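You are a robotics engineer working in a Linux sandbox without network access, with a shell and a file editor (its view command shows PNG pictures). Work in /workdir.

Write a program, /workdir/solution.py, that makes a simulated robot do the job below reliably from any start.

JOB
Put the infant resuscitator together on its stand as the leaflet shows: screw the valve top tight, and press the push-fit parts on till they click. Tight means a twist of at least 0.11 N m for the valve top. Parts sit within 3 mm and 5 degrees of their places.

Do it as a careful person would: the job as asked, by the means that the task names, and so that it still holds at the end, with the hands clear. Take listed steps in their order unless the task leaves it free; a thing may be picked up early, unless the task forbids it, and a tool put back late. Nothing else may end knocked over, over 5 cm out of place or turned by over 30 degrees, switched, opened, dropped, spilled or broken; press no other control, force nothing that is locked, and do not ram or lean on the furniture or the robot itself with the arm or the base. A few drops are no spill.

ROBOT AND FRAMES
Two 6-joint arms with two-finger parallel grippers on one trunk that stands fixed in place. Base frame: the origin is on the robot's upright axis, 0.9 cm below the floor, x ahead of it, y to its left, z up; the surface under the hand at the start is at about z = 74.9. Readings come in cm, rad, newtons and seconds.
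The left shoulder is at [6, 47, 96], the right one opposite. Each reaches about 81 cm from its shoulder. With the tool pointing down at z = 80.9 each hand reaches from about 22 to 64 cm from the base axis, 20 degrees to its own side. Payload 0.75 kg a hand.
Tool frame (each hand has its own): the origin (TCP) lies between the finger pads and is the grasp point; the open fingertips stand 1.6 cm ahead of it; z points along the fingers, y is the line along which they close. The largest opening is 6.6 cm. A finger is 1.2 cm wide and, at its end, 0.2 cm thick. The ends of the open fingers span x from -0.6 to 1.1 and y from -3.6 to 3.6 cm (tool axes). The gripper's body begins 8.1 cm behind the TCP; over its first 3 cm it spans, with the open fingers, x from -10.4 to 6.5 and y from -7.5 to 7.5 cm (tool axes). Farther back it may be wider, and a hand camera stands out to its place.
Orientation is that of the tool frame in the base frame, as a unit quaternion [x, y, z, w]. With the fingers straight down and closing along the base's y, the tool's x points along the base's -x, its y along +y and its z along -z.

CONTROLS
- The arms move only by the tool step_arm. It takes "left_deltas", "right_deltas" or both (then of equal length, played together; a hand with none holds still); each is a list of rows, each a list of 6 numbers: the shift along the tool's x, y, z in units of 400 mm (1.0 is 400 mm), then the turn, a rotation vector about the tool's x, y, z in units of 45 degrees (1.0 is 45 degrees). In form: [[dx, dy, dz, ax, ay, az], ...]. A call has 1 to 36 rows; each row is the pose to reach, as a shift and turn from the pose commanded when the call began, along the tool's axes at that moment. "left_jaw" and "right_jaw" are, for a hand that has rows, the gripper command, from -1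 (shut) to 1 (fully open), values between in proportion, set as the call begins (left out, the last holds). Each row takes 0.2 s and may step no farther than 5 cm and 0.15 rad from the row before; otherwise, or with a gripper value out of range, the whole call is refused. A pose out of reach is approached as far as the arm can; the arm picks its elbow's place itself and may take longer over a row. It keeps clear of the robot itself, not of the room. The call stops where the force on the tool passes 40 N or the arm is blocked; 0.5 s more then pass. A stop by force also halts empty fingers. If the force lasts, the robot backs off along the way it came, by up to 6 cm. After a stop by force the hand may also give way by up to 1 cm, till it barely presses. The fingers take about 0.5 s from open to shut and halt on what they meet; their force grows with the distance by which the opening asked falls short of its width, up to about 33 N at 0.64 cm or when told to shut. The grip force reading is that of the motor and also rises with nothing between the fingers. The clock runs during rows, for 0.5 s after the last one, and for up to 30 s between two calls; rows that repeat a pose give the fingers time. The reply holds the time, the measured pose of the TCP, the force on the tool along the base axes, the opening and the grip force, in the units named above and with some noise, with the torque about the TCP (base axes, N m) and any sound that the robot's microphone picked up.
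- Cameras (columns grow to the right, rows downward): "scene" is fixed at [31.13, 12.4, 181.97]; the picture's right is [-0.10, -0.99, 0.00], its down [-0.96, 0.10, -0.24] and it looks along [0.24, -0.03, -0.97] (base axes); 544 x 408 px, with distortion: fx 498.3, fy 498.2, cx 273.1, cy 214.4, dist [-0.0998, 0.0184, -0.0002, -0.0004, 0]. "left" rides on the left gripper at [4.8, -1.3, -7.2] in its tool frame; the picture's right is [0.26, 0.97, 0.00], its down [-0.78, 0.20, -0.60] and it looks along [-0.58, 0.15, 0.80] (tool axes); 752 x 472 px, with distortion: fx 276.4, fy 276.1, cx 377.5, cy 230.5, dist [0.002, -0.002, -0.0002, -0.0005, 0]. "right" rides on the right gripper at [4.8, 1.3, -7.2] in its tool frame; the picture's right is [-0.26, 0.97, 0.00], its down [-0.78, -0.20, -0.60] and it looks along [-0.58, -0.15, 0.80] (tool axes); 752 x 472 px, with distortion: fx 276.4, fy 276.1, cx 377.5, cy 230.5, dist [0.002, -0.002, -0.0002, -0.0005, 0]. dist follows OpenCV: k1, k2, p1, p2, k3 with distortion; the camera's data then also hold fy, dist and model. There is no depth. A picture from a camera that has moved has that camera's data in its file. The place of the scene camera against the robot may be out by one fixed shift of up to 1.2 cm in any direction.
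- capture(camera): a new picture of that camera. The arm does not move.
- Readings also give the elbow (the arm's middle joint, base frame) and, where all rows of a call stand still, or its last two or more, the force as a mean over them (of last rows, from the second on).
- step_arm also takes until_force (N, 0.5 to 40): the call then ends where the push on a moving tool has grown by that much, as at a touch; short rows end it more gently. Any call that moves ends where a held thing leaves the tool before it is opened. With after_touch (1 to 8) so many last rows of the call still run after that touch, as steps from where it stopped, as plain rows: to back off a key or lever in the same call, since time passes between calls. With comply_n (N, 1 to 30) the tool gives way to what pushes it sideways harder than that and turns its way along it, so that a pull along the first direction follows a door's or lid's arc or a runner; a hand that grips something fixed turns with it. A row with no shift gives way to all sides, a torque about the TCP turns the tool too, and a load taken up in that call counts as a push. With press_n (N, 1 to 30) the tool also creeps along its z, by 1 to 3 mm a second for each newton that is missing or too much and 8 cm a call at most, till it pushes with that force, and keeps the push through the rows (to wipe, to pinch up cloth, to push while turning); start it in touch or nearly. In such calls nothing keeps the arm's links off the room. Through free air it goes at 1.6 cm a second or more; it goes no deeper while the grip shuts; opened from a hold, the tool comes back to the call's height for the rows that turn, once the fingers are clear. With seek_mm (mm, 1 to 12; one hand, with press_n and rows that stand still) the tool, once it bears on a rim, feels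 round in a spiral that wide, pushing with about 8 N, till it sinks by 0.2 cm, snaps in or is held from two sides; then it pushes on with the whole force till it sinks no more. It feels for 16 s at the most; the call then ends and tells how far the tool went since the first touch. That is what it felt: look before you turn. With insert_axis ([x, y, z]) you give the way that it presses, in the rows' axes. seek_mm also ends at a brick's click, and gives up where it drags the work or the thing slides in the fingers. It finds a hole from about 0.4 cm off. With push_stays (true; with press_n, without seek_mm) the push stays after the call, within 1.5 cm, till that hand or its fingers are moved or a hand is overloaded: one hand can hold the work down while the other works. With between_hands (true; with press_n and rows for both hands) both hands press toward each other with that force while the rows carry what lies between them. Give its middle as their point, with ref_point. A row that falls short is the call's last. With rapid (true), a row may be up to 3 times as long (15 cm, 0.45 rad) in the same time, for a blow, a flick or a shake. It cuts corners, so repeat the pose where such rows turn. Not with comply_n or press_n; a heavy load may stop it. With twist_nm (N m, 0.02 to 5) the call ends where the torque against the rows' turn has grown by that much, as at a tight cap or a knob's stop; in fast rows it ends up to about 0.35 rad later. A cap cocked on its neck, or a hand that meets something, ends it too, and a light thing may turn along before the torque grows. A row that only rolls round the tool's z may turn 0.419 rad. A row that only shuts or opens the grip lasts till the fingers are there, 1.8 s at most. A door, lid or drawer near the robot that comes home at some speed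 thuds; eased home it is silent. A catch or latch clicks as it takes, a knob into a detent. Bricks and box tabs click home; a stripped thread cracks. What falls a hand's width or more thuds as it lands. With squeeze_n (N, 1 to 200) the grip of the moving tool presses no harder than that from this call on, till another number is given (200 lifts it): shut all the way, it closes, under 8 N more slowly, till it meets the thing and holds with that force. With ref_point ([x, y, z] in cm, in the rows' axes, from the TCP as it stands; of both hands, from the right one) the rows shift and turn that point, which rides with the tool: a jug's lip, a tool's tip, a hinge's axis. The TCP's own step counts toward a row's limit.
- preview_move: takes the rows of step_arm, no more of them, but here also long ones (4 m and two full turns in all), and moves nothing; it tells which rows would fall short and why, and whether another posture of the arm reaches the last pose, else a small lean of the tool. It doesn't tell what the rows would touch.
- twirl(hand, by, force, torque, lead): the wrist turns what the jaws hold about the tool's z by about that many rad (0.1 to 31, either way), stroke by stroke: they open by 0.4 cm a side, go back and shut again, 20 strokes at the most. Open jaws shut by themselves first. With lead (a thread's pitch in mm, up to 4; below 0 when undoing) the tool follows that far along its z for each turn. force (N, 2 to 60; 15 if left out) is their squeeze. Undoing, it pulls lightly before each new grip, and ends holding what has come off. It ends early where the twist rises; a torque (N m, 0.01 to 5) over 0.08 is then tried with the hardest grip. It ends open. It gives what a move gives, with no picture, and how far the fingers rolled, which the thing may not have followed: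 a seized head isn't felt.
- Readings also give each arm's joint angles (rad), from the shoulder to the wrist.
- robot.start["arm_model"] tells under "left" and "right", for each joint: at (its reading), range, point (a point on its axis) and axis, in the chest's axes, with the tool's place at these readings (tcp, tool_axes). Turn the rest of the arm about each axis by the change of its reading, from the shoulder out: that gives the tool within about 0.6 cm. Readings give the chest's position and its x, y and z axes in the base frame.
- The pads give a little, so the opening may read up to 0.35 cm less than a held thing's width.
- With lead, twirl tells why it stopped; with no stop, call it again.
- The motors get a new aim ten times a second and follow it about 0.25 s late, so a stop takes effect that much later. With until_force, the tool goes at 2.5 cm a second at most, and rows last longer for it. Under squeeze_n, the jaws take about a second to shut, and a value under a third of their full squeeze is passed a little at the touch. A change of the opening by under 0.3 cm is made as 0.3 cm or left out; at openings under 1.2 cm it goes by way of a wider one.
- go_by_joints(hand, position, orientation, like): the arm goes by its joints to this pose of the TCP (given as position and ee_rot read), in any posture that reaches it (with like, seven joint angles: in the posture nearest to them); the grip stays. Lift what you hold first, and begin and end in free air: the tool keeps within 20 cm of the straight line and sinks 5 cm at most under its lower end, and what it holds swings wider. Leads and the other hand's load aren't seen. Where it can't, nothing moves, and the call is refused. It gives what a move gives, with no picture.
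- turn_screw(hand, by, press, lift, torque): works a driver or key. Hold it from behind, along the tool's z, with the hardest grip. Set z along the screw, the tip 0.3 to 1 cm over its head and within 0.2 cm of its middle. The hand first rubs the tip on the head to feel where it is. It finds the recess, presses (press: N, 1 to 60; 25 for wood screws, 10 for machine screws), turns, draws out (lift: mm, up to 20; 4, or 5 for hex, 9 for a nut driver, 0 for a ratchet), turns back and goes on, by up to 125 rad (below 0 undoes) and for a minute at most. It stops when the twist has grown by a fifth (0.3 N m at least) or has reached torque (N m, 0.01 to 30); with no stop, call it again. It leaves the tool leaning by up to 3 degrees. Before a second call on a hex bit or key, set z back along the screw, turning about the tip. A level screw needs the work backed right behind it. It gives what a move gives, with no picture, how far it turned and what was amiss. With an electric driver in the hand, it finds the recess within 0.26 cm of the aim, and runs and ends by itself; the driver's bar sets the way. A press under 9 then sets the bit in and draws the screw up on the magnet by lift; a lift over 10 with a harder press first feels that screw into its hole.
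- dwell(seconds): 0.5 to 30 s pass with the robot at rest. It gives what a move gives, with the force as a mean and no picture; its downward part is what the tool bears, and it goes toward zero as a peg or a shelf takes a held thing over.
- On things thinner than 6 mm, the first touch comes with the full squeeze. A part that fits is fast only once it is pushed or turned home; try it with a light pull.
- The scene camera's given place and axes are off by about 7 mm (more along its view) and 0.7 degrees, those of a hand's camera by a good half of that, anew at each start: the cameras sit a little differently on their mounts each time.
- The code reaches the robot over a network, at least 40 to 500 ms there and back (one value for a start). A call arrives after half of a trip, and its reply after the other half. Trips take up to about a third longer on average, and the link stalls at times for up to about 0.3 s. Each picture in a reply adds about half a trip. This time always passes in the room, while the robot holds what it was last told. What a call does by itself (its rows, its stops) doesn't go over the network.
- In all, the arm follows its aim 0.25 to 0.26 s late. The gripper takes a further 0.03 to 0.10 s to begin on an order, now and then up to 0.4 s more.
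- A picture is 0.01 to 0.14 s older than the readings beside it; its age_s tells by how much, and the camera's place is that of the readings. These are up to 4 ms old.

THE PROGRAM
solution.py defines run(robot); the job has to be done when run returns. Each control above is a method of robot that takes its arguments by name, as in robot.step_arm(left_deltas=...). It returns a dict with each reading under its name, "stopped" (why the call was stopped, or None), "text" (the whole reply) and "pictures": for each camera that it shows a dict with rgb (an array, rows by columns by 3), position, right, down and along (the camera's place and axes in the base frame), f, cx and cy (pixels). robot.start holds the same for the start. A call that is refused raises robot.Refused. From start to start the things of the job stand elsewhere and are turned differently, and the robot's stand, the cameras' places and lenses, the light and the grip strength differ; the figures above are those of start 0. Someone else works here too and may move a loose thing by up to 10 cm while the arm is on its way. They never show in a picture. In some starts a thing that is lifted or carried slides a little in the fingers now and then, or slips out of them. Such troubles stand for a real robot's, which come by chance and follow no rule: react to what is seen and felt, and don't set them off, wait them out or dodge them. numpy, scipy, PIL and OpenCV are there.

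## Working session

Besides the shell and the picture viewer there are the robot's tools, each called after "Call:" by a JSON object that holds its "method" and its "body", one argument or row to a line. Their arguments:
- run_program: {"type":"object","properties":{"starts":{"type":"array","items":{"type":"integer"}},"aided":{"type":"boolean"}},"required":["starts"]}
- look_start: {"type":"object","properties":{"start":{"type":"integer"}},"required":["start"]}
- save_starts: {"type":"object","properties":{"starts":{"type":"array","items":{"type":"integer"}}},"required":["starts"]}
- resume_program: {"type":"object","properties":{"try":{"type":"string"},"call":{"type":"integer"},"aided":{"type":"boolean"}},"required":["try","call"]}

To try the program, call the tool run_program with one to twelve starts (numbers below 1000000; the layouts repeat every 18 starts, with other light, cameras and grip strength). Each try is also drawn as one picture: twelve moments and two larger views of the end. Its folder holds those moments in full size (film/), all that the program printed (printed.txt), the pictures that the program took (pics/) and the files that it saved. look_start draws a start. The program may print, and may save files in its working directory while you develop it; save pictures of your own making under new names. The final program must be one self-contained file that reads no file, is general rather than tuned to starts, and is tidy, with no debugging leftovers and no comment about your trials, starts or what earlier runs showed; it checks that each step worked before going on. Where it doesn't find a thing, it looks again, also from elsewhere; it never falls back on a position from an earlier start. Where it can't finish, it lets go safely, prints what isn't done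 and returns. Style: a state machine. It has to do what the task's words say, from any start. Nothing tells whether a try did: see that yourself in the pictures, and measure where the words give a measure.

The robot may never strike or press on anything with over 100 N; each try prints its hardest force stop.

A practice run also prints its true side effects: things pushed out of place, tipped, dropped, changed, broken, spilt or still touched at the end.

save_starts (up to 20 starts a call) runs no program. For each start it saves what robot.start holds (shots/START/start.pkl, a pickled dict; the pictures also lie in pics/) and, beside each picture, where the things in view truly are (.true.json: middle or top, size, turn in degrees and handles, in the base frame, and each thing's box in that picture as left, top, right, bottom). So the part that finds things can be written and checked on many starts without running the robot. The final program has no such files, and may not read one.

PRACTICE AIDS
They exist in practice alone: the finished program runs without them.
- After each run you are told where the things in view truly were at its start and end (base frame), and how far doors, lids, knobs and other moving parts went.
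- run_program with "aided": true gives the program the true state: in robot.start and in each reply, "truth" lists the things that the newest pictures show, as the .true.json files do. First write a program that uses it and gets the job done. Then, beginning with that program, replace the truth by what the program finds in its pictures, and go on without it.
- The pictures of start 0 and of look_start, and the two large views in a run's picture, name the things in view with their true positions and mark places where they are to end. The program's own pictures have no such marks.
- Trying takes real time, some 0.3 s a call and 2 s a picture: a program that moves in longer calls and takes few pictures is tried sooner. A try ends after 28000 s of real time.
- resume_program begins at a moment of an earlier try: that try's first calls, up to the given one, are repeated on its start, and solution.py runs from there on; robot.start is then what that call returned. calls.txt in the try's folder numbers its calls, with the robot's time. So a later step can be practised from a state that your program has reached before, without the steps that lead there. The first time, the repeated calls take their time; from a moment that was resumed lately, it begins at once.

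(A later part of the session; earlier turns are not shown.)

```bash
cd /workdir && cat src/h_job.py
```

```text
# ---------------------------------------------------------------------------------------------
# The job
# ---------------------------------------------------------------------------------------------

YAWS = np.radians(np.arange(0, 360, 10))
TILTS = np.radians(np.arange(-180, 180, 5))
ROLL = np.eye(6)[5]
# Where a hand surveys the table from: how far ahead and outward, and its turn inward and tilt.
LOOKOUTS = [(25, 30, 0, -0.15), (36, 18, 0.5, 0.1), (42, 28, 0, 0.05), (48, 34, 0, 0.25), (36, 42, -0.15, 0)]
TIGHT = 0.2                     # N m as the motor reads it; the wrist's own friction is about 0.03 of that
SLID = [0.25, 0.05, 0.25, 0.05, 0.12, 0.05]                      # how far a part may have shifted in the fingers
BY_THE_SIDE = Grip(1.0, 4.0, OPEN, bite=0.6)                     # on the valve body, below the thread


class Job:
    """A state machine: each state is a method that does one step, checks it and returns the next state.

    survey > calibrate > choose_spot (> pull_stand), then for each part in the leaflet's order
    approach (> search) > pick > carry (> put_down) > align > insert > release > check, where a push
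    fit adds push (> press_home) and the valve top adds steady > screw; at last square_up > finish.
    Trouble in any state leads to recover, and too much of it to give_up.
    """

    def __init__(self, robot):
        self.link = Link(robot)
        self.world = World(self.link)
        self.things, self.hands = self.world.things, self.world.hands
        self.to_do = list(LEAFLET_ORDER)
        self.tries = collections.Counter()
        self.hand, self.seat, self.spot = self.hands[0], None, None
        self.fast = False       # whether the part has clicked or is screwed tight

    def run(self, state):
        while state:
            state = self.step(state)

    def step(self, state):
        try:
            return state()
        except Trouble as trouble:
            print(f"{state.__name__}: {trouble}")
            return self.recover if self.may_try("recover", 10) and not isinstance(trouble, Hopeless) else self.give_up

    def may_try(self, what, times):
        """Counts an attempt at something, for the part that is being mounted."""
        self.tries[what, len(self.to_do)] += 1
        return self.tries[what, len(self.to_do)] <= times

    # What the states share

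    @property
    def kind(self):
        return self.to_do[0] if self.to_do else None

    @property
    def part(self):
        return self.things.get(self.kind)

    @property
    def held(self):
        return self.part and self.part.parent is self.hand

    @property
    def tower(self):
        return [self.things[kind] for kind in [STAND] + LEAFLET_ORDER if kind not in self.to_do]

    def astray(self):
        """The part's pose on its seat."""
        return inv(self.seat) @ self.part.pose_on(self.things[self.kind.on])

    def height(self):
        return self.astray()[2, 3]

    def foot(self):
        """The held part's foot in the tool's frame."""
        return self.part.pose_on(self.hand)[:3, 3]

    def goal(self, height):
        """The tool's pose that puts the held part so far above its seat."""
        return self.things[self.kind.on].pose @ self.seat @ shift(z=height) @ inv(self.part.pose_on(self.hand))

    def sees(self, hand, thing, *others):
        picture = hand.look()
        for other in others:
            self.world.measure(picture, other)
        return self.world.measure(picture, thing).seen

    def shake_tower(self):
        """The tower stands loosely in the socket, so it may lean and turn whenever it is touched."""
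        if HOUSING not in self.to_do:
            self.things[HOUSING].loosen([0.05, 0.05, 0.03, 0.008, 0.008, FIXED if BODY in self.to_do else 0.1])

    def watch(self):
        """Measures the part and the top of the tower with both hands' cameras; tells if the part was seen."""
        return any([self.sees(hand, self.part, *self.tower[-5:]) for hand in (self.hand.other, self.hand)])

    def holds(self):
        """Whether the part is still felt or seen between the fingers; if it is seen, it is measured there."""
        grip, gap = self.kind.grip, self.hand.arm.gap
        if gap < min(0.3 * grip.width, 0.5):
            return False
        for spread in (0.3, 1.0, 3.0):
            self.part.loosen(spread * np.array(SLID))
            if self.sees(self.hand, self.part):
                return True
        return gap > grip.shut_to + 0.18

    def reach(self, hand, thing, held, q, opening):
        """Brings the open fingers down round a thing, making sure on the way that it is still there."""
        hand.travel(hand.arm.ik(shift(z=5) @ thing.pose @ held, q), jaw=opening)
        for rise in (5, 2):
            if rise < 5:
                hand.line(shift(z=rise) @ thing.pose @ held)
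            if not self.sees(hand, thing):
                raise Trouble(f"the {thing.kind.name} is no longer where it was")
        hand.correct(thing.pose @ held, tolerance=0.12)
        hand.arrive(thing.pose @ held)

    # Getting ready

    def sweep(self):
        """A search in new pictures: from the scene camera and from each free hand, a little elsewhere every time."""
        if not self.may_try("search", 7):
            raise Hopeless("there is nowhere else to look")
        count = self.tries["search", len(self.to_do)] - 1
        aside = shift(*(count > 0) * spin(Z, 2.4 * count)[:2, 0] * [3, 7])
        for hand in self.hands:
            hand.park()
        pictures = [self.world.look("scene")]
        for hand in [self.hand.other] if self.held else self.hands:
            for x, y, turn, tilt in LOOKOUTS:
                q = hand.arm.ik(aside @ shift(x, hand.outward * y, 109) @ pointing(-hand.outward * turn, tilt), hand.rest)
                if Space(hand).clearance(q, OPEN) > 2:
                    hand.travel(q.clip(hand.arm.low, hand.arm.high), jaw=OPEN)
                    pictures.append(hand.look())
            hand.park()
        return Search(self.world, pictures)

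    def survey(self):
        for hand in self.hands:
            hand.arm.anchor()
            self.world.measure_fingers(hand.look(), hand)
            hand.arm.follow([hand.rest])
        return self.search

    def search(self):
        self.sweep().find_all(self.to_do)
        if not self.part:
            return self.search
        return self.calibrate if self.kind is HOUSING else self.approach

    def calibrate(self):
        """Looks at the stand from several sides, which shows how the arms' readings err."""
        stand = self.things[STAND]
        for hand in self.hands:
            seen = 0
            for distance, elevation, bearing in ((24, 0.7, 0.7), (22, 0.7, -0.7), (18, 1.3, 0)):
                hand.view(stand.centre, distance, elevation, bearing)
                seen += self.sees(hand, stand, *self.world.near(hand.pose[:3, 3], 25, stand))
            hand.park()
            if seen < 2:
                raise Trouble("the stand is no longer where it was")
        return self.choose_spot

    def choose_spot(self):
        """Finds a free place for the stand where a hand can stand upright above the valve top."""
        stand = self.things[STAND]
        here = stand.centre[:2]
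        spots = here + np.stack(grid(np.arange(-24, 25), np.arange(-24, 25)), 1)
        spots = spots[norm(spots - here, axis=1).argsort()]
        left, right = (norm(spots - hand.arm.shoulder[:2], axis=1) for hand in self.hands)
        cost = (0.3 * (left - 60).clip(0) ** 2 + 0.3 * (right - 58).clip(0) ** 2
                + 4 * (np.minimum(left, right) - 54).clip(0) ** 2 + 0.3 * norm(spots - here, axis=1))
        others = [thing for thing in self.world.everything if thing is not stand]
        others = cKDTree(np.vstack([put(thing.pose, thing.kind.skin)[:, :2] for thing in others]))
        plate = put(stand.pose, STAND.skin[(np.abs(STAND.skin).max(1) > 7) & (STAND.skin[:, 2] < 0.1)])[:, :2] - here
        room = min(others.query(plate + here)[0].min() - 0.1, 1.5)
        i = next(i for i in cost.argsort() if i == 0 or (
            self.world.inland(plate + spots[i]).min() > 1
            and others.query(plate + np.linspace(here, spots[i], 12)[:, None], distance_upper_bound=2)[0].min() > room))
        dbg(here, spots[i], left[i], right[i], cost[0], cost[i])
        if cost[0] - cost[i] < 15 or not self.may_try("pull", 3):
            return self.approach
        self.spot = spots[i]
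        return self.pull_stand

    def pull_stand(self):
        """Takes the stand by the wall of its socket and slides it, bearing some of its weight."""
        stand, grip = self.things[STAND], STAND.grip
        way = np.r_[self.spot - stand.centre[:2], 0]
        yaw, tilt = grid(YAWS, np.radians(np.arange(0, 41, 5)))
        holds = grip.pose(yaw, tilt)
        plans = []
        for hand in self.hands:
            space = Space(hand, [stand])
            q, cost = space.from_above(stand.pose @ holds, grip.opening, 5)
            cost += space.cost(hand.arm.ik(shift(*way) @ stand.pose @ holds, q), grip.opening) + 2 * tilt ** 2
            lever = abs(np.cross(stand.centre - hand.arm.shoulder, unit(way))[2])
            plans.append((cost.min() + lever / 60, hand, holds[cost.argmin()], q[cost.argmin()]))
        cost, hand, held, q = min(plans, key=lambda plan: plan[0])
        if np.isinf(cost):
            return self.approach
        self.hand = hand
        self.reach(hand, stand, held, q, grip.opening)
        hand.arm.set_jaw(0)
        start, extra = hand.pose, np.zeros(6)
        hand.arm.urge = np.array([0, -1, -1, 0, 0, 0])
        hand.arm.glide(hand.bearing(start, 4 * UP))
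        for share in [*np.linspace(0, 1, int(norm(way) / 2.5) + 2)[1:], 1, 1]:
            pose = shift(*way * share) @ start
            if hand.arm.glide(hand.bearing(pose, 4 * UP + 4 * unit(way)) + extra, 6):
                break
            extra[0] = np.clip(extra[0] + 0.7 * (hand.arm.ik(pose, q) - hand.q)[0], -0.08, 0.08)
        hand.relax()
        hand.arm.set_jaw(grip.opening)
        moved = shift(*(put(hand.pose, TIP) - put(start, TIP))[:2])
        self.world.note(STAND, moved @ stand.pose, 1.0)
        hand.line(shift(z=5) @ hand.pose)
        self.find_stand(hand)
        return self.choose_spot

    def find_stand(self, hand):
        stand = self.things[STAND]
        hand.view(stand.centre, 22, 0.8)
        picture = hand.look()
        if not (self.world.measure(picture, stand).seen
                or self.world.measure(picture, self.world.note(STAND, stand.pose, 2.0)).seen):
            self.sweep().find_stand()
        hand.park()

    # Fetching a part

    def approach(self):
        """Takes a close look at the part, and at what lies round it."""
        if not self.part:
            return self.search
        self.hand = hand = min(self.hands, key=lambda hand: norm(self.part.centre - hand.arm.shoulder))
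        hand.other.park()
        hand.view(self.part.centre, 16 + self.kind.size, 1.0)
        around = self.world.near(self.part.centre, 18, *self.tower)
        Search(self.world, [hand.look()]).find_again([thing for thing in around if thing.parent is self.world.table])
        return self.pick if self.part else self.search

    def seats(self):
        """The poses that the part may end in, one for each turn about the tower's axis that the leaflet allows."""
        base = self.things[self.kind.on].pose @ self.kind.seat
        if self.kind is BODY:
            yaws = heading(self.things[STAND].pose) + np.arange(4) * np.pi / 2
            x, y, _ = self.hands[1].arm.shoulder - base[:3, 3]
            yaws = yaws[np.abs(wrap(yaws - np.arctan2(y, x))) < 0.9]
        elif self.kind is DIVERTER:
            yaws = heading(self.things[BODY].pose) + np.array([np.pi])
        else:
            yaws = YAWS
        return base @ spin(Z, yaws - heading(base))

    def plan_hold(self):
        """The best way to hold the part, both to take it from where it is and to mount it."""
        hand, kind, grip, pose = self.hand, self.kind, self.kind.grip, self.part.pose
        yaw, tilt = grid(YAWS + np.arctan2(pose[2, 1], pose[2, 0]), TILTS)
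        holds = grip.pose(yaw, tilt)
        fair = (np.abs((pose @ holds)[:, 2, 1]) < 0.1) & (lean(pose @ holds) > np.pi - 1.1)
        holds, tilt = holds[fair], tilt[fair]
        q, cost = Space(hand, [self.part], bare=self.part).from_above(pose @ holds, grip.opening, 5)
        space, mounting = Space(hand, [self.part]), np.full(len(holds), np.inf)
        if kind.round:
            for each in np.unique(tilt[np.isfinite(cost)]):
                poses = shift(z=kind.drop) @ self.seats() @ grip.pose(0, each)
                mounting[tilt == each] = space.from_above(poses, grip.opening, kind.rise)[1].min()
        else:
            mounting = np.min([space.from_above(seat @ holds, grip.opening, kind.rise)[1] for seat in self.seats()], 0)
        cost += np.minimum(mounting + 0.5 * np.sin(tilt) ** 2, 10 + 5 * np.abs(tilt))
        dbg('hold', cost.min(), np.degrees(tilt[cost.argmin()]), q[cost.argmin()])
        if np.isinf(cost.min()):
            raise Trouble(f"the {kind.name} cannot be taken where it is")
        return holds[cost.argmin()], q[cost.argmin()]

    def pick(self):
        hand, part, grip = self.hand, self.part, self.kind.grip
        self.reach(hand, part, *self.plan_hold(), grip.opening)
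        hand.arm.set_jaw(grip.shut_to, 6)
        hand.arm.set_jaw(grip.shut_to)
        pose = part.pose_on(hand)
        part.settle(hand, shift(y=grip.off - put(pose, grip.height * UP)[1]) @ pose, 0.5 * np.array(SLID))
        hand.line(shift(z=5) @ hand.pose)
        if not self.holds():
            raise Trouble(f"the {self.kind.name} did not come along")
        return self.carry

    def carry(self):
        """Brings the part above its seat, and the other hand's camera beside it."""
        hand, kind, part = self.hand, self.kind, self.part
        seats = self.seats()
        poses = shift(z=kind.drop) @ seats @ inv(part.pose_on(hand))
        q, cost = Space(hand, [part]).from_above(poses, kind.grip.width + 1, kind.rise)
        if np.isinf(cost.min()):
            return self.put_down
        self.seat, low = inv(self.things[kind.on].pose) @ seats[cost.argmin()], q[cost.argmin()]
        high = hand.arm.ik(self.goal(kind.drop + kind.rise), low)
        hand.travel(high)
        hand.other.view(put(seats[0], kind.entry * UP), 15, 0.4, also=[(low, OPEN), (high, OPEN)])
        return self.align

    def put_down(self):
        """Sets the part down on a free spot, as nearly upright as the hand can, to take it afresh."""
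        hand, part = self.hand, self.part
        hand.other.park()
        spots = self.world.free_spots(hand, self.kind.size + 3)[:6]
        which, yaw, tilt = grid(range(len(spots)), YAWS[::2], np.radians(np.arange(-60, 61, 5)))
        held = part.pose_on(hand)
        lying = pointing(yaw, tilt) @ held
        lying[:, :3, 3] = spots[which] - lying[:, :3, :3] @ self.kind.centre
        lying[:, 2, 3] = spots[which, 2] + 0.3 - (lying[:, 2, :3] @ self.kind.skin.T).min(1)
        poses = lying @ inv(held)
        q, cost = Space(hand, [part]).from_above(poses, self.kind.grip.opening, 4)
        best = (cost + 5 * lean(lying)).argmin()
        if np.isinf(cost[best]) or not self.may_try("put down", 6):
            raise Trouble(f"there is no place to set the {self.kind.name} down")
        hand.travel(hand.arm.ik(shift(z=4) @ poses[best], q[best]))
        hand.arrive(poses[best])
        hand.arm.set_jaw(self.kind.grip.opening)
        self.world.let_fall(part)
        hand.withdraw()
        return self.approach

    # Mounting it

    def align(self):
        hand, kind = self.hand, self.kind
        if not self.holds():
            raise Trouble(f"the {kind.name} has left the fingers")
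        self.shake_tower()
        if not any([self.world.measure(picture, thing).seen for picture in [hand.other.look()] for thing in self.tower]):
            raise Trouble("the stand is no longer where it was")
        self.watch()
        hand.line(self.goal(kind.entry + 0.7), 0.15)
        self.watch()
        return self.insert

    def lower(self, depth, beside):
        """Lowers the part in short steps, keeping it over its seat, until it is so deep or bears on something."""
        hand, stalls = self.hand, 0
        while self.height() > depth + 0.1 and stalls < 3:
            height = self.height()
            threading = abs(height - self.kind.narrows - 0.2) < 0.6
            if not stalls:
                hand.correct(beside @ self.goal(height), self.foot(), 0.06 if threading else 0.15, free=False)
            step = min(0.3 if threading else 0.6, height - depth + 0.1) + 0.12 * stalls
            hand.line(beside @ self.goal(height - step), 0.1, free=False)
            stalls = stalls + 1 if self.height() > height - 0.06 else 0
            dbg('lower', stalls, self.astray()[:3, 3], hand.arm.gap, self.link.reply[hand.side + '_ft_force'][2])

    def insert(self):
        """Lowers the part onto its seat; where it catches on a rim, it is lifted and aimed a little aside."""
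        hand, kind = self.hand, self.kind
        count = self.tries["insert", len(self.to_do)]
        beside = shift(*spin(Z, 2.4 * count)[:2, 0] * 0.035 * np.sqrt(max(count - 1, 0)))
        self.link.heard, self.fast = "", False
        for depth in sorted({max(kind.narrows - 0.5, kind.drop), kind.drop}, reverse=True):
            self.lower(depth, beside)
            self.shake_tower()
            if not self.holds():
                raise Trouble(f"the {kind.name} has left the fingers")
            self.watch()
            dbg('seen', self.astray()[:3, 3], np.degrees(lean(self.astray())))
            if self.height() > min(depth + 1.1, kind.narrows - 0.22) or lean(self.astray()) > 0.2:
                hand.line(shift(z=kind.entry + 1.0 - self.height()) @ hand.pose, 0.15)
                if not self.may_try("insert", 20):
                    raise Trouble(f"the {kind.name} does not go on")
                return self.carry if count % 3 == 2 or lean(self.astray()) > 0.1 else self.align
        return {"push": self.push, "screw": self.steady, "lay": self.release}[kind.fit]

    def push(self):
        """Pushes the part home, as hard as it can be pushed without sliding in the fingers."""
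        hand = self.hand
        hand.arm.set_jaw(0)
        self.fast = hand.press(self.goal(0), self.foot(), 0.55 * hand.arm.grip_force)
        return self.release

    def release(self):
        hand, kind = self.hand, self.kind
        hand.relax()
        hand.arm.set_jaw(kind.grip.opening)
        self.part.settle(self.things[kind.on], self.seat, [0.1, 0.1, 0.3, 0.05, 0.05, FIXED if kind.round else 0.1])
        hand.withdraw()
        return self.check

    def check(self):
        """Goes on to the next part only if this one is seen in its place and has clicked, where it should."""
        kind = self.kind
        self.things[STAND].loosen([0.1, 0.1, 0.01, 0.001, 0.001, 0.01])
        self.shake_tower()
        seen = self.watch()
        if not seen and not self.fast:
            self.hand.view(self.part.centre, 16, 0.7)
            seen = self.sees(self.hand, self.part) or self.world.find_above(self.hand.look(), self.part)
        seated = norm(self.astray()[:3, 3]) < 0.28 and lean(self.astray()) < 0.08
        dbg('CHECK', kind.name, seen, self.fast, self.astray()[:3, 3], np.degrees(lean(self.astray())), np.degrees(heading(self.astray())), truth(kind))
        if self.fast or (seen and seated and kind.fit == "lay"):
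            self.to_do.pop(0)
            self.fast = False
            return self.approach if self.to_do else self.square_up
        if not seen:
            self.world.forget(kind)
            raise Trouble(f"the {kind.name} did not stay on")
        if kind.fit == "screw" and self.height() < kind.narrows - 0.2:
            return self.hold_body
        if kind.ledge and self.height() < kind.narrows - 0.2 and self.may_try("press", 4):
            return self.press_home
        if not self.may_try("take off", 4):
            raise Trouble(f"the {kind.name} does not go home")
        return self.approach

    def press_home(self):
        """Presses on the part from above with both fingertips."""
        hand, part, (radius, height) = self.hand, self.part, self.kind.ledge
        hand.other.park()
        opening = max(2 * radius - 0.2, 0)
        yaw, tilt = grid(YAWS, np.radians(np.arange(-55, 56, 5)))
        presses = shift(z=height + 0.5) @ pointing(yaw, tilt) @ shift(-TIP[0] - 0.4 * np.sign(tilt), 0, -TIP[2])
        q, cost = Space(hand).from_above(part.pose @ presses, opening, 5)
        best = (cost + tilt ** 2).argmin()
        if np.isinf(cost[best]):
            raise Trouble(f"the {self.kind.name} cannot be pressed from above")
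        self.reach(hand, part, presses[best], q[best], opening)
        self.fast = hand.press(shift(z=-0.5) @ part.pose @ presses[best], TIP, 34 if self.kind.fit == "push" else 6)
        hand.line(shift(z=2) @ hand.pose)
        hand.withdraw()
        return self.check

    def steady(self):
        """The hand that is farther off takes the valve body from the side, so that it cannot turn along."""
        body = self.things[BODY]
        self.hand.press(self.goal(0), self.foot(), 6)
        self.hand.relax()
        self.hand.arm.set_jaw(TOP.grip.opening)
        self.part.loosen([0.05, 0.05, 0.1, 0.02, 0.02, FIXED], body)
        self.hand, helper = sorted(self.hands, key=lambda hand: norm(body.centre - hand.arm.shoulder))
        return self.hold_body

    def upright_on_top(self):
        """The posture, with the wrist not rolled, that holds the valve top most nearly along its axis."""
        arm, foot = self.hand.arm, self.part.pose[:3, 3]
        x, y, _ = foot - arm.shoulder
        poses = pointing(np.arctan2(y, x), np.radians(np.arange(60))) @ shift(z=-TIP[2])
        q = arm.ik(shift(*foot + TOP.grip.height * UP) @ poses, self.hand.rest)
        return q[(q[:, 2] > arm.low[2]).argmax()]

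    def hold_body(self):
        hand, helper, body = self.hand, self.hand.other, self.things[BODY]
        upright = self.upright_on_top()
        if norm(hand.pose[:3, 3] - self.part.centre) > 3:
            helper.withdraw()
            helper.park()
            hand.travel(hand.arm.ik(hand.arm.fk(upright) @ shift(5, 0, -1), upright), jaw=TOP.grip.opening)
            self.sees(hand, self.part, body)
            hand.line(hand.arm.fk(self.upright_on_top()))
        rolls = [(upright + roll * ROLL, OPEN) for roll in np.arange(-3, 3.1, 0.4)]
        yaw, tilt, side = grid(YAWS, np.radians(np.arange(75, 106, 5)), (-1, 1))
        holds = BY_THE_SIDE.pose(yaw, tilt * side)
        poses = body.pose @ holds
        q, cost = Space(helper, also=rolls).postures(poses, OPEN, poses @ shift(z=-7), poses @ shift(z=-3))
        if np.isinf(cost.min()):
            raise Trouble("the valve body cannot be held")
        held, q = holds[cost.argmin()], q[cost.argmin()]
        helper.travel(helper.arm.ik(body.pose @ held @ shift(z=-7), q), jaw=OPEN)
        self.shake_tower()
        for back in (2.5, 0):
            if not self.sees(helper, body):
                raise Trouble("the valve body is no longer where it was")
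            helper.line(body.pose @ held @ shift(z=-back), 0.2)
        helper.correct(body.pose @ held)
        helper.arm.set_jaw(0, 6)
        helper.arm.set_jaw(0)
        if abs(helper.arm.gap - BY_THE_SIDE.width) > 0.6:
            raise Trouble("the fingers missed the valve body")
        return self.screw

    def twist(self, more):
        replies = [self.link.reply] + [self.link.call("dwell", seconds=0.5) for _ in range(more)]
        return np.mean([reply[self.hand.side + "_torque"][2] for reply in replies])

    def screw(self):
        """One stroke of the wrist, or less if the twist shows that the valve top is tight."""
        hand, arm, top = self.hand, self.hand.arm, self.part
        if not self.may_try("stroke", 12):
            raise Trouble("the valve top does not get tight")
        arm.set_jaw(TOP.grip.opening)
        top.settle(self.things[BODY], shift(z=self.height()) @ self.seat, [0.03, 0.03, 0.2, 0.01, 0.01, FIXED])
        arm.follow([arm.q + (-2.75 - arm.q[5]) * ROLL])
        self.shake_tower()
        self.watch()
        pose = arm.fk(self.upright_on_top() * (1 - ROLL) + hand.q * ROLL)
        hand.arrive(pose, TIP * UP)
        arm.set_jaw(0, 6)
        arm.set_jaw(0, 20)
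        dbg('stroke', self.astray()[:3, 3], np.degrees(np.pi - lean(pose)), truth(TOP), truth(BODY))
        if abs(arm.gap - TOP.grip.width) > 0.5:
            raise Trouble("the fingers missed the valve top")
        aim = hand.bearing(hand.pose, -3 * UP)
        for angle in np.arange(0.3, 5.5, 0.3):
            if arm.drive([aim + angle * ROLL] * 2):
                break
            if self.twist(0) > TIGHT - 0.03 and self.twist(5) > TIGHT:
                dbg('tight', angle, self.twist(5), self.height())
                self.fast = self.height() < 0.35
                if self.fast:
                    return self.let_go
        return self.screw

    def let_go(self):
        helper = self.hand.other
        self.hand.relax()
        helper.arm.set_jaw(OPEN)
        helper.line(helper.pose @ shift(z=-7))
        return self.release

    # Ending

    def square_up(self):
        """Turns the whole resuscitator in the socket until its side arm is square to the stand, as in the leaflet."""
        hand, body = self.hand, self.things[BODY]
        hand.other.park()
        askew = wrap(4 * (heading(body.pose) - heading(self.things[STAND].pose))) / 4
        dbg('askew', np.degrees(askew), truth(BODY), truth(STAND))
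        if abs(askew) < 0.05 or not self.may_try("square up", 2):
            return self.finish
        limiter, grip = self.things[LIMITER], LIMITER.grip
        holds = grip.pose(*grid(YAWS, TILTS[np.abs(TILTS) < 1.6]))
        q, cost = Space(hand, [limiter]).from_above(limiter.pose @ holds, grip.opening, 5)
        if np.isinf(cost.min()):
            return self.finish
        self.reach(hand, limiter, holds[cost.argmin()], q[cost.argmin()], grip.opening)
        hand.arm.set_jaw(0, 6)
        hand.line(body.pose @ spin(Z, -askew) @ inv(body.pose) @ hand.pose, 0.1)
        hand.arm.set_jaw(grip.opening)
        housing = self.things[HOUSING]
        housing.settle(housing.parent, housing.pose_on(housing.parent) @ spin(Z, -askew), [0.1, 0.1, 0.05, 0.01, 0.01, 0.1])
        hand.withdraw()
        hand.view(body.centre, 18, 0.6)
        self.sees(hand, *self.tower)
        return self.square_up

    def finish(self):
        for hand in (self.hand, self.hand.other):
            hand.park()
        print("The resuscitator is put together.")

    def recover(self):
        """Gets the hands clear, keeping hold of the part if it is still held, and looks where the stand is."""
        for hand in self.hands:
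            hand.arm.anchor()
        if self.held and self.fast:
            return self.release
        if self.held and not self.holds():
            self.world.forget(self.kind)
        for hand in [self.hand.other] if self.held else self.hands:
            hand.get_clear()
        if STAND not in self.things:
            return self.search
        self.find_stand(self.hand.other)
        if not self.to_do:
            return self.square_up
        if self.part and self.part.parent in self.tower:
            return self.check
        return self.carry if self.held else self.calibrate if self.kind is HOUSING else self.approach

    def give_up(self):
        steps = [self.put_down] if self.held else []
        self.tries.clear()
        for step in steps + [hand.get_clear for hand in self.hands]:
            try:
                step()
            except Trouble as trouble:
                print(f"give_up: {trouble}")
        print("Not done:", ", ".join(f"mounting the {kind.name}" for kind in self.to_do) or "squaring up")


def run(robot):
    job = Job(robot)
    job.run(job.survey)
```

```bash
cd /workdir && cat src/a_geometry.py src/b_parts.py
```

```text
"""Puts the infant resuscitator together on its stand.

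Lengths are in cm, angles in rad.  A pose is a 4 x 4 matrix; a small change of a pose is six numbers,
a shift and then a rotation vector.  The state machine is the class Job at the end of the file.
"""
import collections
import functools
import itertools
from dataclasses import dataclass

import cv2
import numpy as np
from scipy.optimize import linear_sum_assignment
from scipy.spatial import ConvexHull, cKDTree
from scipy.spatial.transform import Rotation


# ---------------------------------------------------------------------------------------------
# Geometry
# ---------------------------------------------------------------------------------------------

X, Y, Z = 0, 1, 2
UP = np.array([0.0, 0.0, 1.0])
norm = np.linalg.norm


def unit(v):
    v = np.asarray(v, float)
    return v / np.maximum(norm(v, axis=-1, keepdims=True), 1e-12)


def shift(x=0.0, y=0.0, z=0.0):
    """Pure shifts; arrays give arrays of poses."""
    by = np.stack(np.broadcast_arrays(x, y, z), -1)
    pose = np.tile(np.eye(4), by.shape[:-1] + (1, 1))
    pose[..., :3, 3] = by
    return pose


def spin(axis, angle):
    """Pure turns about one of the axes; an array gives an array of poses."""
    i, j = (axis + 1) % 3, (axis + 2) % 3
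    pose = np.zeros(np.shape(angle) + (4, 4))
    pose[..., axis, axis] = pose[..., 3, 3] = 1
    pose[..., i, i] = pose[..., j, j] = np.cos(angle)
    pose[..., j, i] = np.sin(angle)
    pose[..., i, j] = -pose[..., j, i]
    return pose


def inv(pose):
    back = np.eye(4)
    back[:3, :3] = pose[:3, :3].T
    back[:3, 3] = -pose[:3, 3] @ pose[:3, :3]
    return back


def put(pose, points):
    """Points given in a pose's frame, in the frame that the pose is given in."""
    return np.asarray(points, float) @ pose[:3, :3].T + pose[:3, 3]


def change(six):
    pose = np.eye(4)
    pose[:3, :3] = cv2.Rodrigues(np.array(six[3:], float))[0]
    pose[:3, 3] = six[:3]
    return pose


def between(a, b):
    """The change, in a's axes, that leads from pose a to pose b."""
    step = inv(a) @ b
    return np.r_[step[:3, 3], Rotation.from_matrix(step[:3, :3]).as_rotvec()]


def adjoint(pose):
    """Carries a small change from a pose's frame into the frame that the pose is given in."""
    x, y, z = pose[:3, 3]
    out = np.zeros((6, 6))
    out[:3, :3] = out[3:, 3:] = pose[:3, :3]
    out[:3, 3:] = np.array([[0, -z, y], [z, 0, -x], [-y, x, 0]]) @ pose[:3, :3]
    return out


def wrap(angle):
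    return (angle + np.pi) % (2 * np.pi) - np.pi


def lean(pose):
    """The angle between a pose's z and the z of its frame."""
    return np.arccos(np.clip(pose[..., 2, 2], -1, 1))


def heading(pose):
    """How far a pose is turned about the z of its frame, going by its y."""
    return np.arctan2(-pose[..., 0, 1], pose[..., 1, 1])


def grid(*axes):
    """All combinations of the given values, as one flat array for each argument."""
    return [a.ravel() for a in np.meshgrid(*axes, indexing="ij")]


def strew(a, b, step, most=80):
    """Evenly spaced points on the line from a to b."""
    count = int(np.clip(round(norm(b - a) / step), 1, most))
    return a + np.outer((np.arange(count) + 0.5) / count, b - a)


class Lathe:
    """A solid of revolution; its profile (radius, height) runs counter-clockwise round the material."""

    def __init__(self, profile, place=np.eye(4)):
        self.a = np.array(profile, float)
        self.b = np.roll(self.a, -1, 0)
        self.normals = unit(self.b - self.a)[:, ::-1] * [1, -1]
        self.place, self.back = place, np.linalg.inv(place)
        middle = (self.a[:, 1].min() + self.a[:, 1].max()) / 2
        self.centre, self.size = put(place, [0, 0, middle]), norm(self.a - [0, middle], axis=1).max()

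    def edges(self, eye, step):
        """Points on the edges that face the eye, their directions, and which are on the silhouette."""
        x, y, height = put(self.back, eye)
        away, bearing = max(np.hypot(x, y), 1e-6), np.arctan2(y, x)
        found = []
        for a, b, before, after in zip(self.a, self.b, np.roll(self.normals, 1, 0), self.normals):
            r, z = a
            if r > 0:
                count = int(np.clip(2 * np.pi * r / step, 8, 120))
                t = bearing + (np.arange(count) + 0.5) * 2 * np.pi / count
                out = away * np.cos(t - bearing) - r
                first, second = (n[0] * out + n[1] * (height - z) > 0 for n in (before, after))
                rim = (first != second) & (before[0] * after[1] > before[1] * after[0])
                keep = rim | (first & second & (before @ after < 0.85))
                c, s = np.cos(t[keep]), np.sin(t[keep])
                found.append(np.stack([r * c, r * s, z + 0 * c, -s, c, 0 * c, rim[keep]], 1))
            if abs(after[0]) > 1e-3 and r + b[0] > 0 and norm(b - a) > step / 2:
                grazing = (r - after[1] * (height - z) / after[0]) / away
                if abs(grazing) < 1:
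                    line = strew(a, b, step)
                    for t in bearing + np.arccos(grazing) * np.array([1, -1]):
                        plane = np.array([[np.cos(t), np.sin(t), 0], [0, 0, 1]])
                        found.append(np.hstack([line @ plane, np.tile([*unit(b - a) @ plane, 1], (len(line), 1))]))
        found = np.vstack(found)
        return put(self.place, found[:, :3]), found[:, 3:6] @ self.place[:3, :3].T, found[:, 6] > 0

    def hides(self, points, eye):
        p = put(self.back, points)
        d = unit(put(self.back, eye) - p)
        dd, pd, pp = ((u[:, :2] * v[:, :2]).sum(1, keepdims=True) for u, v in ((d, d), (p, d), (p, p)))
        pz, dz = p[:, 2:], d[:, 2:]
        flat = np.abs(self.normals[:, 0]) < 1e-3
        with np.errstate(all="ignore"):
            a, b = self.a[flat], self.b[flat]
            t = (a[:, 1] - pz) / dz
            r = np.sqrt(dd * t * t + 2 * pd * t + pp)
            hit = ((t > 0.03) & ((r - a[:, 0]) * (r - b[:, 0]) < 0)).any(1)
            a, b = self.a[~flat], self.b[~flat]
            slope = (b[:, 0] - a[:, 0]) / (b[:, 1] - a[:, 1])
            r0, r1 = a[:, 0] + slope * (pz - a[:, 1]), slope * dz
            qa, qb, qc = dd - r1 * r1, pd - r0 * r1, pp - r0 * r0
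            root = np.sqrt(qb * qb - qa * qc)
            for t in ((root - qb) / qa, (-root - qb) / qa):
                z = pz + t * dz
                hit |= ((t > 0.03) & ((z - a[:, 1]) * (z - b[:, 1]) < 0)).any(1)
        return hit

    def skin(self, step):
        """Points all over the surface."""
        rings = []
        for r, z in np.vstack([self.a] + [strew(a, b, step) for a, b in zip(self.a, self.b)]):
            t = np.linspace(0, 2 * np.pi, int(2 * np.pi * r / step) + 1, endpoint=False)
            rings.append(np.stack([r * np.cos(t), r * np.sin(t), z + 0 * t], 1))
        return put(self.place, np.vstack(rings))


class Hull:
    """The convex solid round the given corners; it hides whatever comes within margin of it."""

    def __init__(self, corners, margin=0.0):
        self.corners = np.array(corners, float)
        hull = ConvexHull(self.corners)
        self.planes, self.faces, self.margin = hull.equations, hull.simplices, margin
        self.joins = [(i, j, *np.delete(hull.simplices[i], k))
                      for i, near in enumerate(hull.neighbors) for k, j in enumerate(near)
                      if j > i and self.planes[i, :3] @ self.planes[j, :3] < 0.9999]
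        self.centre = self.corners.mean(0)
        self.size = norm(self.corners - self.centre, axis=1).max() + margin

    def edges(self, eye, step):
        front = self.planes @ np.r_[eye, 1] > 0
        found = [np.zeros((0, 7))]
        for i, j, a, b in self.joins:
            if front[i] or front[j]:
                a, b = self.corners[a], self.corners[b]
                line = strew(a, b, step, 40)
                found.append(np.hstack([line, np.tile([*unit(b - a), front[i] != front[j]], (len(line), 1))]))
        found = np.vstack(found)
        return found[:, :3], found[:, 3:6], found[:, 6] > 0

    def hides(self, points, eye):
        rate = (eye - points) @ self.planes[:, :3].T
        t = (self.margin - points @ self.planes[:, :3].T - self.planes[:, 3]) / (rate + 1e-12)
        enters, leaves = np.where(rate < 0, t, 0).max(1).clip(0), np.where(rate > 0, t, 1).min(1).clip(None, 1)
        return (leaves - enters) * norm(eye - points, axis=1) > 0.03

    def skin(self, step):
        points = [self.corners]
        for a, b, c in self.corners[self.faces]:
            u, v = grid(*(np.linspace(0, 1, int(norm(end - a) / step) + 2) for end in (b, c)))
            points.append((a + np.outer(u, b - a) + np.outer(v, c - a))[u + v < 1.001])
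        return np.vstack(points)


def block(x, y, z, margin=0.0):
    return Hull(list(itertools.product(x, y, z)), margin)


def visible(points, eye, solids):
    """Which of the points the eye sees past the solids, all in one frame."""
    clear = np.ones(len(points), bool)
    rays = unit(points - eye)
    for solid in solids:
        offset = solid.centre - eye
        along = (rays @ offset).clip(0)
        near = clear & (offset @ offset - along ** 2 < solid.size ** 2)
        if near.any():
            clear[near] = ~solid.hides(points[near], eye)
    return clear


# ---------------------------------------------------------------------------------------------
# The things of the job
# ---------------------------------------------------------------------------------------------

LYING = spin(Y, np.pi / 2)
DOWN = spin(Y, np.pi)                           # the tool pointing down, closing along y
TIP = np.array([0.26, 0.0, 1.6])                # midway between the fingertips, in the tool frame


def pointing(yaw, tilt):
    """The tool pointing down, then swung forward by tilt toward the bearing yaw."""
    return spin(Z, yaw) @ spin(Y, -np.asarray(tilt)) @ DOWN


@dataclass(eq=False)
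class Grip:
    """How a part is held: across its axis, at a height above its foot where it is so wide."""
    height: float
    width: float
    opening: float
    soft: bool = False          # whether the fingers squash it to an oval
    shut_to: float = 0.0        # it would be too oval to go on if they closed any farther
    bite: float = 0.0           # how far the fingertips reach past that place
    off: float = 0.0            # how far beside the axis, where a wall is pinched

    def pose(self, yaw, tilt):
        """The tool's pose in the part's frame."""
        corner = 0.0 if self.bite else 0.5 * np.abs(np.sin(tilt))
        ahead = 0.4 * self.off * np.sin(tilt)
        return (spin(Z, yaw) @ shift(ahead, -self.off, self.height + corner) @ pointing(0, tilt)
                @ shift(*self.bite * UP - TIP))


@dataclass(eq=False)
class Kind:
    """A thing's shape, upright with its foot at the origin, and for a part how it is mounted."""
    name: str
    solids: list
    colour: list = None         # the ranges that its tint lies in
    grip: Grip = None
    fit: str = ""               # "push", "lay" or "screw"
    on: "Kind" = None           # what it is mounted on
    seat: np.ndarray = None     # its pose on that
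    entry: float = 0.0          # the heights above the seat where the two begin to overlap,
    narrows: float = 0.0        # where they begin to fit closely
    drop: float = 0.0           # and down to which the fingers bring it
    ledge: tuple = None         # radius and height of a face that the fingertips can press on
    faces: int = 1              # 2 if it lies on its side as readily as it stands

    def __post_init__(self):
        self.skins = [solid.skin(np.clip(solid.size / 8, 0.4, 2.0)) for solid in self.solids]
        self.skin = np.vstack(self.skins)
        self.centre = self.solids[0].centre
        self.size = norm(self.skin - self.centre, axis=1).max()
        self.round = len(self.solids) == 1
        self.rise = self.entry + 1.5 - self.drop
        self.rough = 0.3 if self.size > 12 else 0.015        # how far the shape may be off

    def squashed(self, across, width):
        squash = np.eye(4)
        squash[:3, :3] -= np.clip(1 - width / self.grip.width, 0, 0.6) * np.outer(across, across)
        return Kind(self.name, [Lathe(self.solids[0].a, squash)], self.colour)

    def rests(self):
        """For each face that it can lie on, the foot first: its poses on the ground, turned all round."""
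        planes, downs = ConvexHull(self.skin - self.skin.mean(0)).equations, [-UP]
        for *down, depth in planes[(-planes[:, 3]).argsort()] if self.fit else []:
            stable = (planes @ np.r_[-depth * np.array(down), 1]).max() < 1e-3
            down = np.array([np.hypot(*down[:2]), 0, down[2]] if self.round else down)
            if stable and (downs @ down).max() < 0.95:
                downs.append(down)
        rests = []
        for x, y, z in downs:
            pose = spin(Y, np.arccos(np.clip(-z, -1, 1))) @ spin(Z, -np.arctan2(y, x))
            pose = shift(*-put(pose, self.centre)[:2], max(-put(pose, self.skin)[:, 2].min(), 0)) @ pose
            turns = 1 if self.round and abs(z) > 0.999 else int(np.clip(8 * self.size, 24, 73))
            rests.append(spin(Z, np.arange(turns) * 2 * np.pi / turns) @ pose)
        return rests


STAND = Kind("stand", [
    Lathe([(1.47, 1.16), (1.97, 1.16), (1.97, 3.6), (1.47, 3.6)]),
    block((-7.2, 7.2), (-7.2, 7.2), (0, 1.16))],
    [(-0.25, 0.25), (-0.3, 0.3), (-9, -0.5)],
    Grip(2.3, 0.7, 2.6, off=1.5))
SOCKET = Kind("socket", STAND.solids[:1], STAND.colour)
HOUSING = Kind("intake housing", [
    Lathe([(0, 0), (1.27, 0), (1.27, 2.32), (2.17, 2.32), (2.17, 3.47), (1.57, 3.47), (1.57, 4.41), (0.21, 4.41),
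           (0.21, 5.95), (0, 5.95)])],
    [(-0.25, 0.03), (-0.02, 0.2), (-1.7, -0.15)],
    Grip(2.6, 4.4, 6.4), "lay", STAND, shift(z=1.28), entry=2.35, narrows=2.35, ledge=(1.0, 4.41))
DISC = Kind("intake disc", [
    Lathe([(0.24, 0), (1.4, 0), (1.4, 0.16), (0.6, 0.16), (0.6, 1.15), (0.24, 1.15)])],
    [(-0.1, 0.33), (-9, -0.22), (-1.5, 9)],
    Grip(0.4, 1.18, 3.6, soft=True), "lay", HOUSING, shift(z=4.5), entry=1.5, narrows=1.5, ledge=(1.05, 0.16))
BAG = Kind("bag", [
    Lathe([(0, 5), (1.79, 5), (1.79, 0), (2.0, 0), (2.0, 1.39), (2.56, 2.3), (2.92, 3.3), (3.09, 4.4), (3.08, 8.1),
           (3.02, 9.2), (2.78, 10.2), (1.96, 11.34), (1.96, 11.72), (1.57, 11.72), (1.57, 12.82), (0, 12.82)])],
    [(-0.25, -0.06), (-0.02, 0.16), (-0.9, 9)],
    Grip(6.5, 6.02, 6.6, soft=True, bite=1.0), "push", HOUSING, shift(z=3.52), entry=2.5, narrows=1.0,
    ledge=(1.35, 12.82), faces=2)
BODY = Kind("valve body", [
    Lathe([(0, 0), (2.0, 0), (2.0, 2.91), (1.76, 2.91), (1.76, 3.88), (1.53, 3.88), (1.53, 3.44), (0, 3.44)]),
    Lathe([(0, 1.51), (1.0, 1.51), (1.0, 2.6), (0.7, 2.6), (0.7, 3.41), (0, 3.41)], shift(x=5.0)),
    block((1.8, 5.0), (-0.55, 0.55), (1.44, 2.34))],
    [(-9, -0.22), (0.22, 9), (-1.3, 0.1)],
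    Grip(1.6, 4.0, 6.2), "push", BAG, shift(z=11.75), entry=1.2, narrows=1.2, ledge=(0.7, 3.44))
LIP = Kind("lip valve", [
    Lathe([(0, 0), (1.4, 0), (1.4, 0.19), (0.75, 0.19), (0.75, 1.61), (0.2, 2.45), (0, 2.45)])],
    [(0.15, 9), (-9, 0.1), (-1.4, 9)],
    Grip(0.75, 1.47, 3.8, soft=True), "lay", BODY, shift(z=3.46), entry=0.5, narrows=0.5)
TOP = Kind("valve top", [
    Lathe([(0.78, 0), (2.22, 0), (2.22, 1.31), (1.04, 1.31), (1.04, 4.94), (0.78, 4.94)])],
    [(-0.12, 0.15), (-0.35, 0.05), (-0.9, 0.1)],
    Grip(0.35, 4.45, 6.4), "screw", BODY, shift(z=2.98), entry=3.0, narrows=1.05, drop=0.5)
RING = Kind("membrane ring", [
    Lathe([(1.17, 0), (1.9, 0), (1.9, 0.1), (1.43, 0.1), (1.43, 1.06), (1.17, 1.06)])],
    [(-9, -0.24), (-9, 0.07), (-1.5, 0)],
    Grip(0.55, 0.4, 1.8, off=1.25), "lay", TOP, shift(z=1.35), entry=3.6, narrows=3.6, drop=3.15, ledge=(1.7, 0.1))
DIVERTER = Kind("exhaust diverter", [
    Lathe([(1.12, 1.4), (2.0, 1.4), (2.0, 0), (2.25, 0), (2.25, 1.6), (1.12, 1.6)]),
    Lathe([(0, 2.1), (0.69, 2.1), (0.69, 3.39), (0, 3.39)], shift(z=0.71) @ LYING)],
    [(-0.15, 0.05), (-0.08, 0.14), (-0.4, 9)],
    Grip(0.4, 4.5, 6.4), "push", TOP, shift(z=1.45), entry=3.6, narrows=2.2, ledge=(1.75, 1.6))
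MASK = Kind("face mask", [
    Lathe([(1.24, 0), (1.51, 0), (1.51, 1.48), (2.43, 2.5), (2.8, 3.23), (2.8, 3.68), (2.55, 4), (2.08, 4),
           (1.77, 3.68), (1.77, 3.2), (1.24, 1.9)])],
    [(-0.42, -0.15), (0.02, 0.22), (-1.1, 9)],
    Grip(2.9, 5.45, 6.6, soft=True, shut_to=5.0), "push", TOP, shift(z=3.1), entry=1.9, narrows=1.8, ledge=(2.3, 4.0))
LIMITER = Kind("pressure limiter", [
    Lathe([(0, 1.2), (0.78, 1.2), (0.78, 0), (1.02, 0), (1.03, 2.34), (0.37, 2.34), (0.37, 2.8), (0, 2.8)])],
    [(0.25, 9), (-0.7, 9), (-1.3, 9)],
    Grip(1.3, 2.05, 4.4, bite=0.4), "push", BODY, shift(5.0, 0, 2.57), entry=0.85, narrows=0.85,
    ledge=(0.75, 2.34), faces=2)
LEAFLET_ORDER = [HOUSING, DISC, BAG, BODY, LIP, TOP, RING, DIVERTER, MASK, LIMITER]

MAT = 0.8                       # the height of a tray's floor
TRAY = Kind("tray", [block((-11.6, 11.6), (-10.6, 10.6), (0, MAT))]
            + [block((11.6 * s, 12 * s), (-10.3, 10.3), (0, 1.4)) for s in (-1, 1)]
            + [block((-11.3, 11.3), (10.6 * s, 11 * s), (0, 1.4)) for s in (-1, 1)],
            [(-0.55, -0.18), (0.13, 0.35), (-0.6, 9)])
LEAFLET = Kind("leaflet", [Hull([(x, y, z) for x, z in ((-9.65, 0), (4.2, 26.5), (9.65, 0)) for y in (-21, 21)])])
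LEAFLET_RULES = (0, 0.335, 0.625, 0.915, 1)     # how far up its face the edges and printed lines run
```

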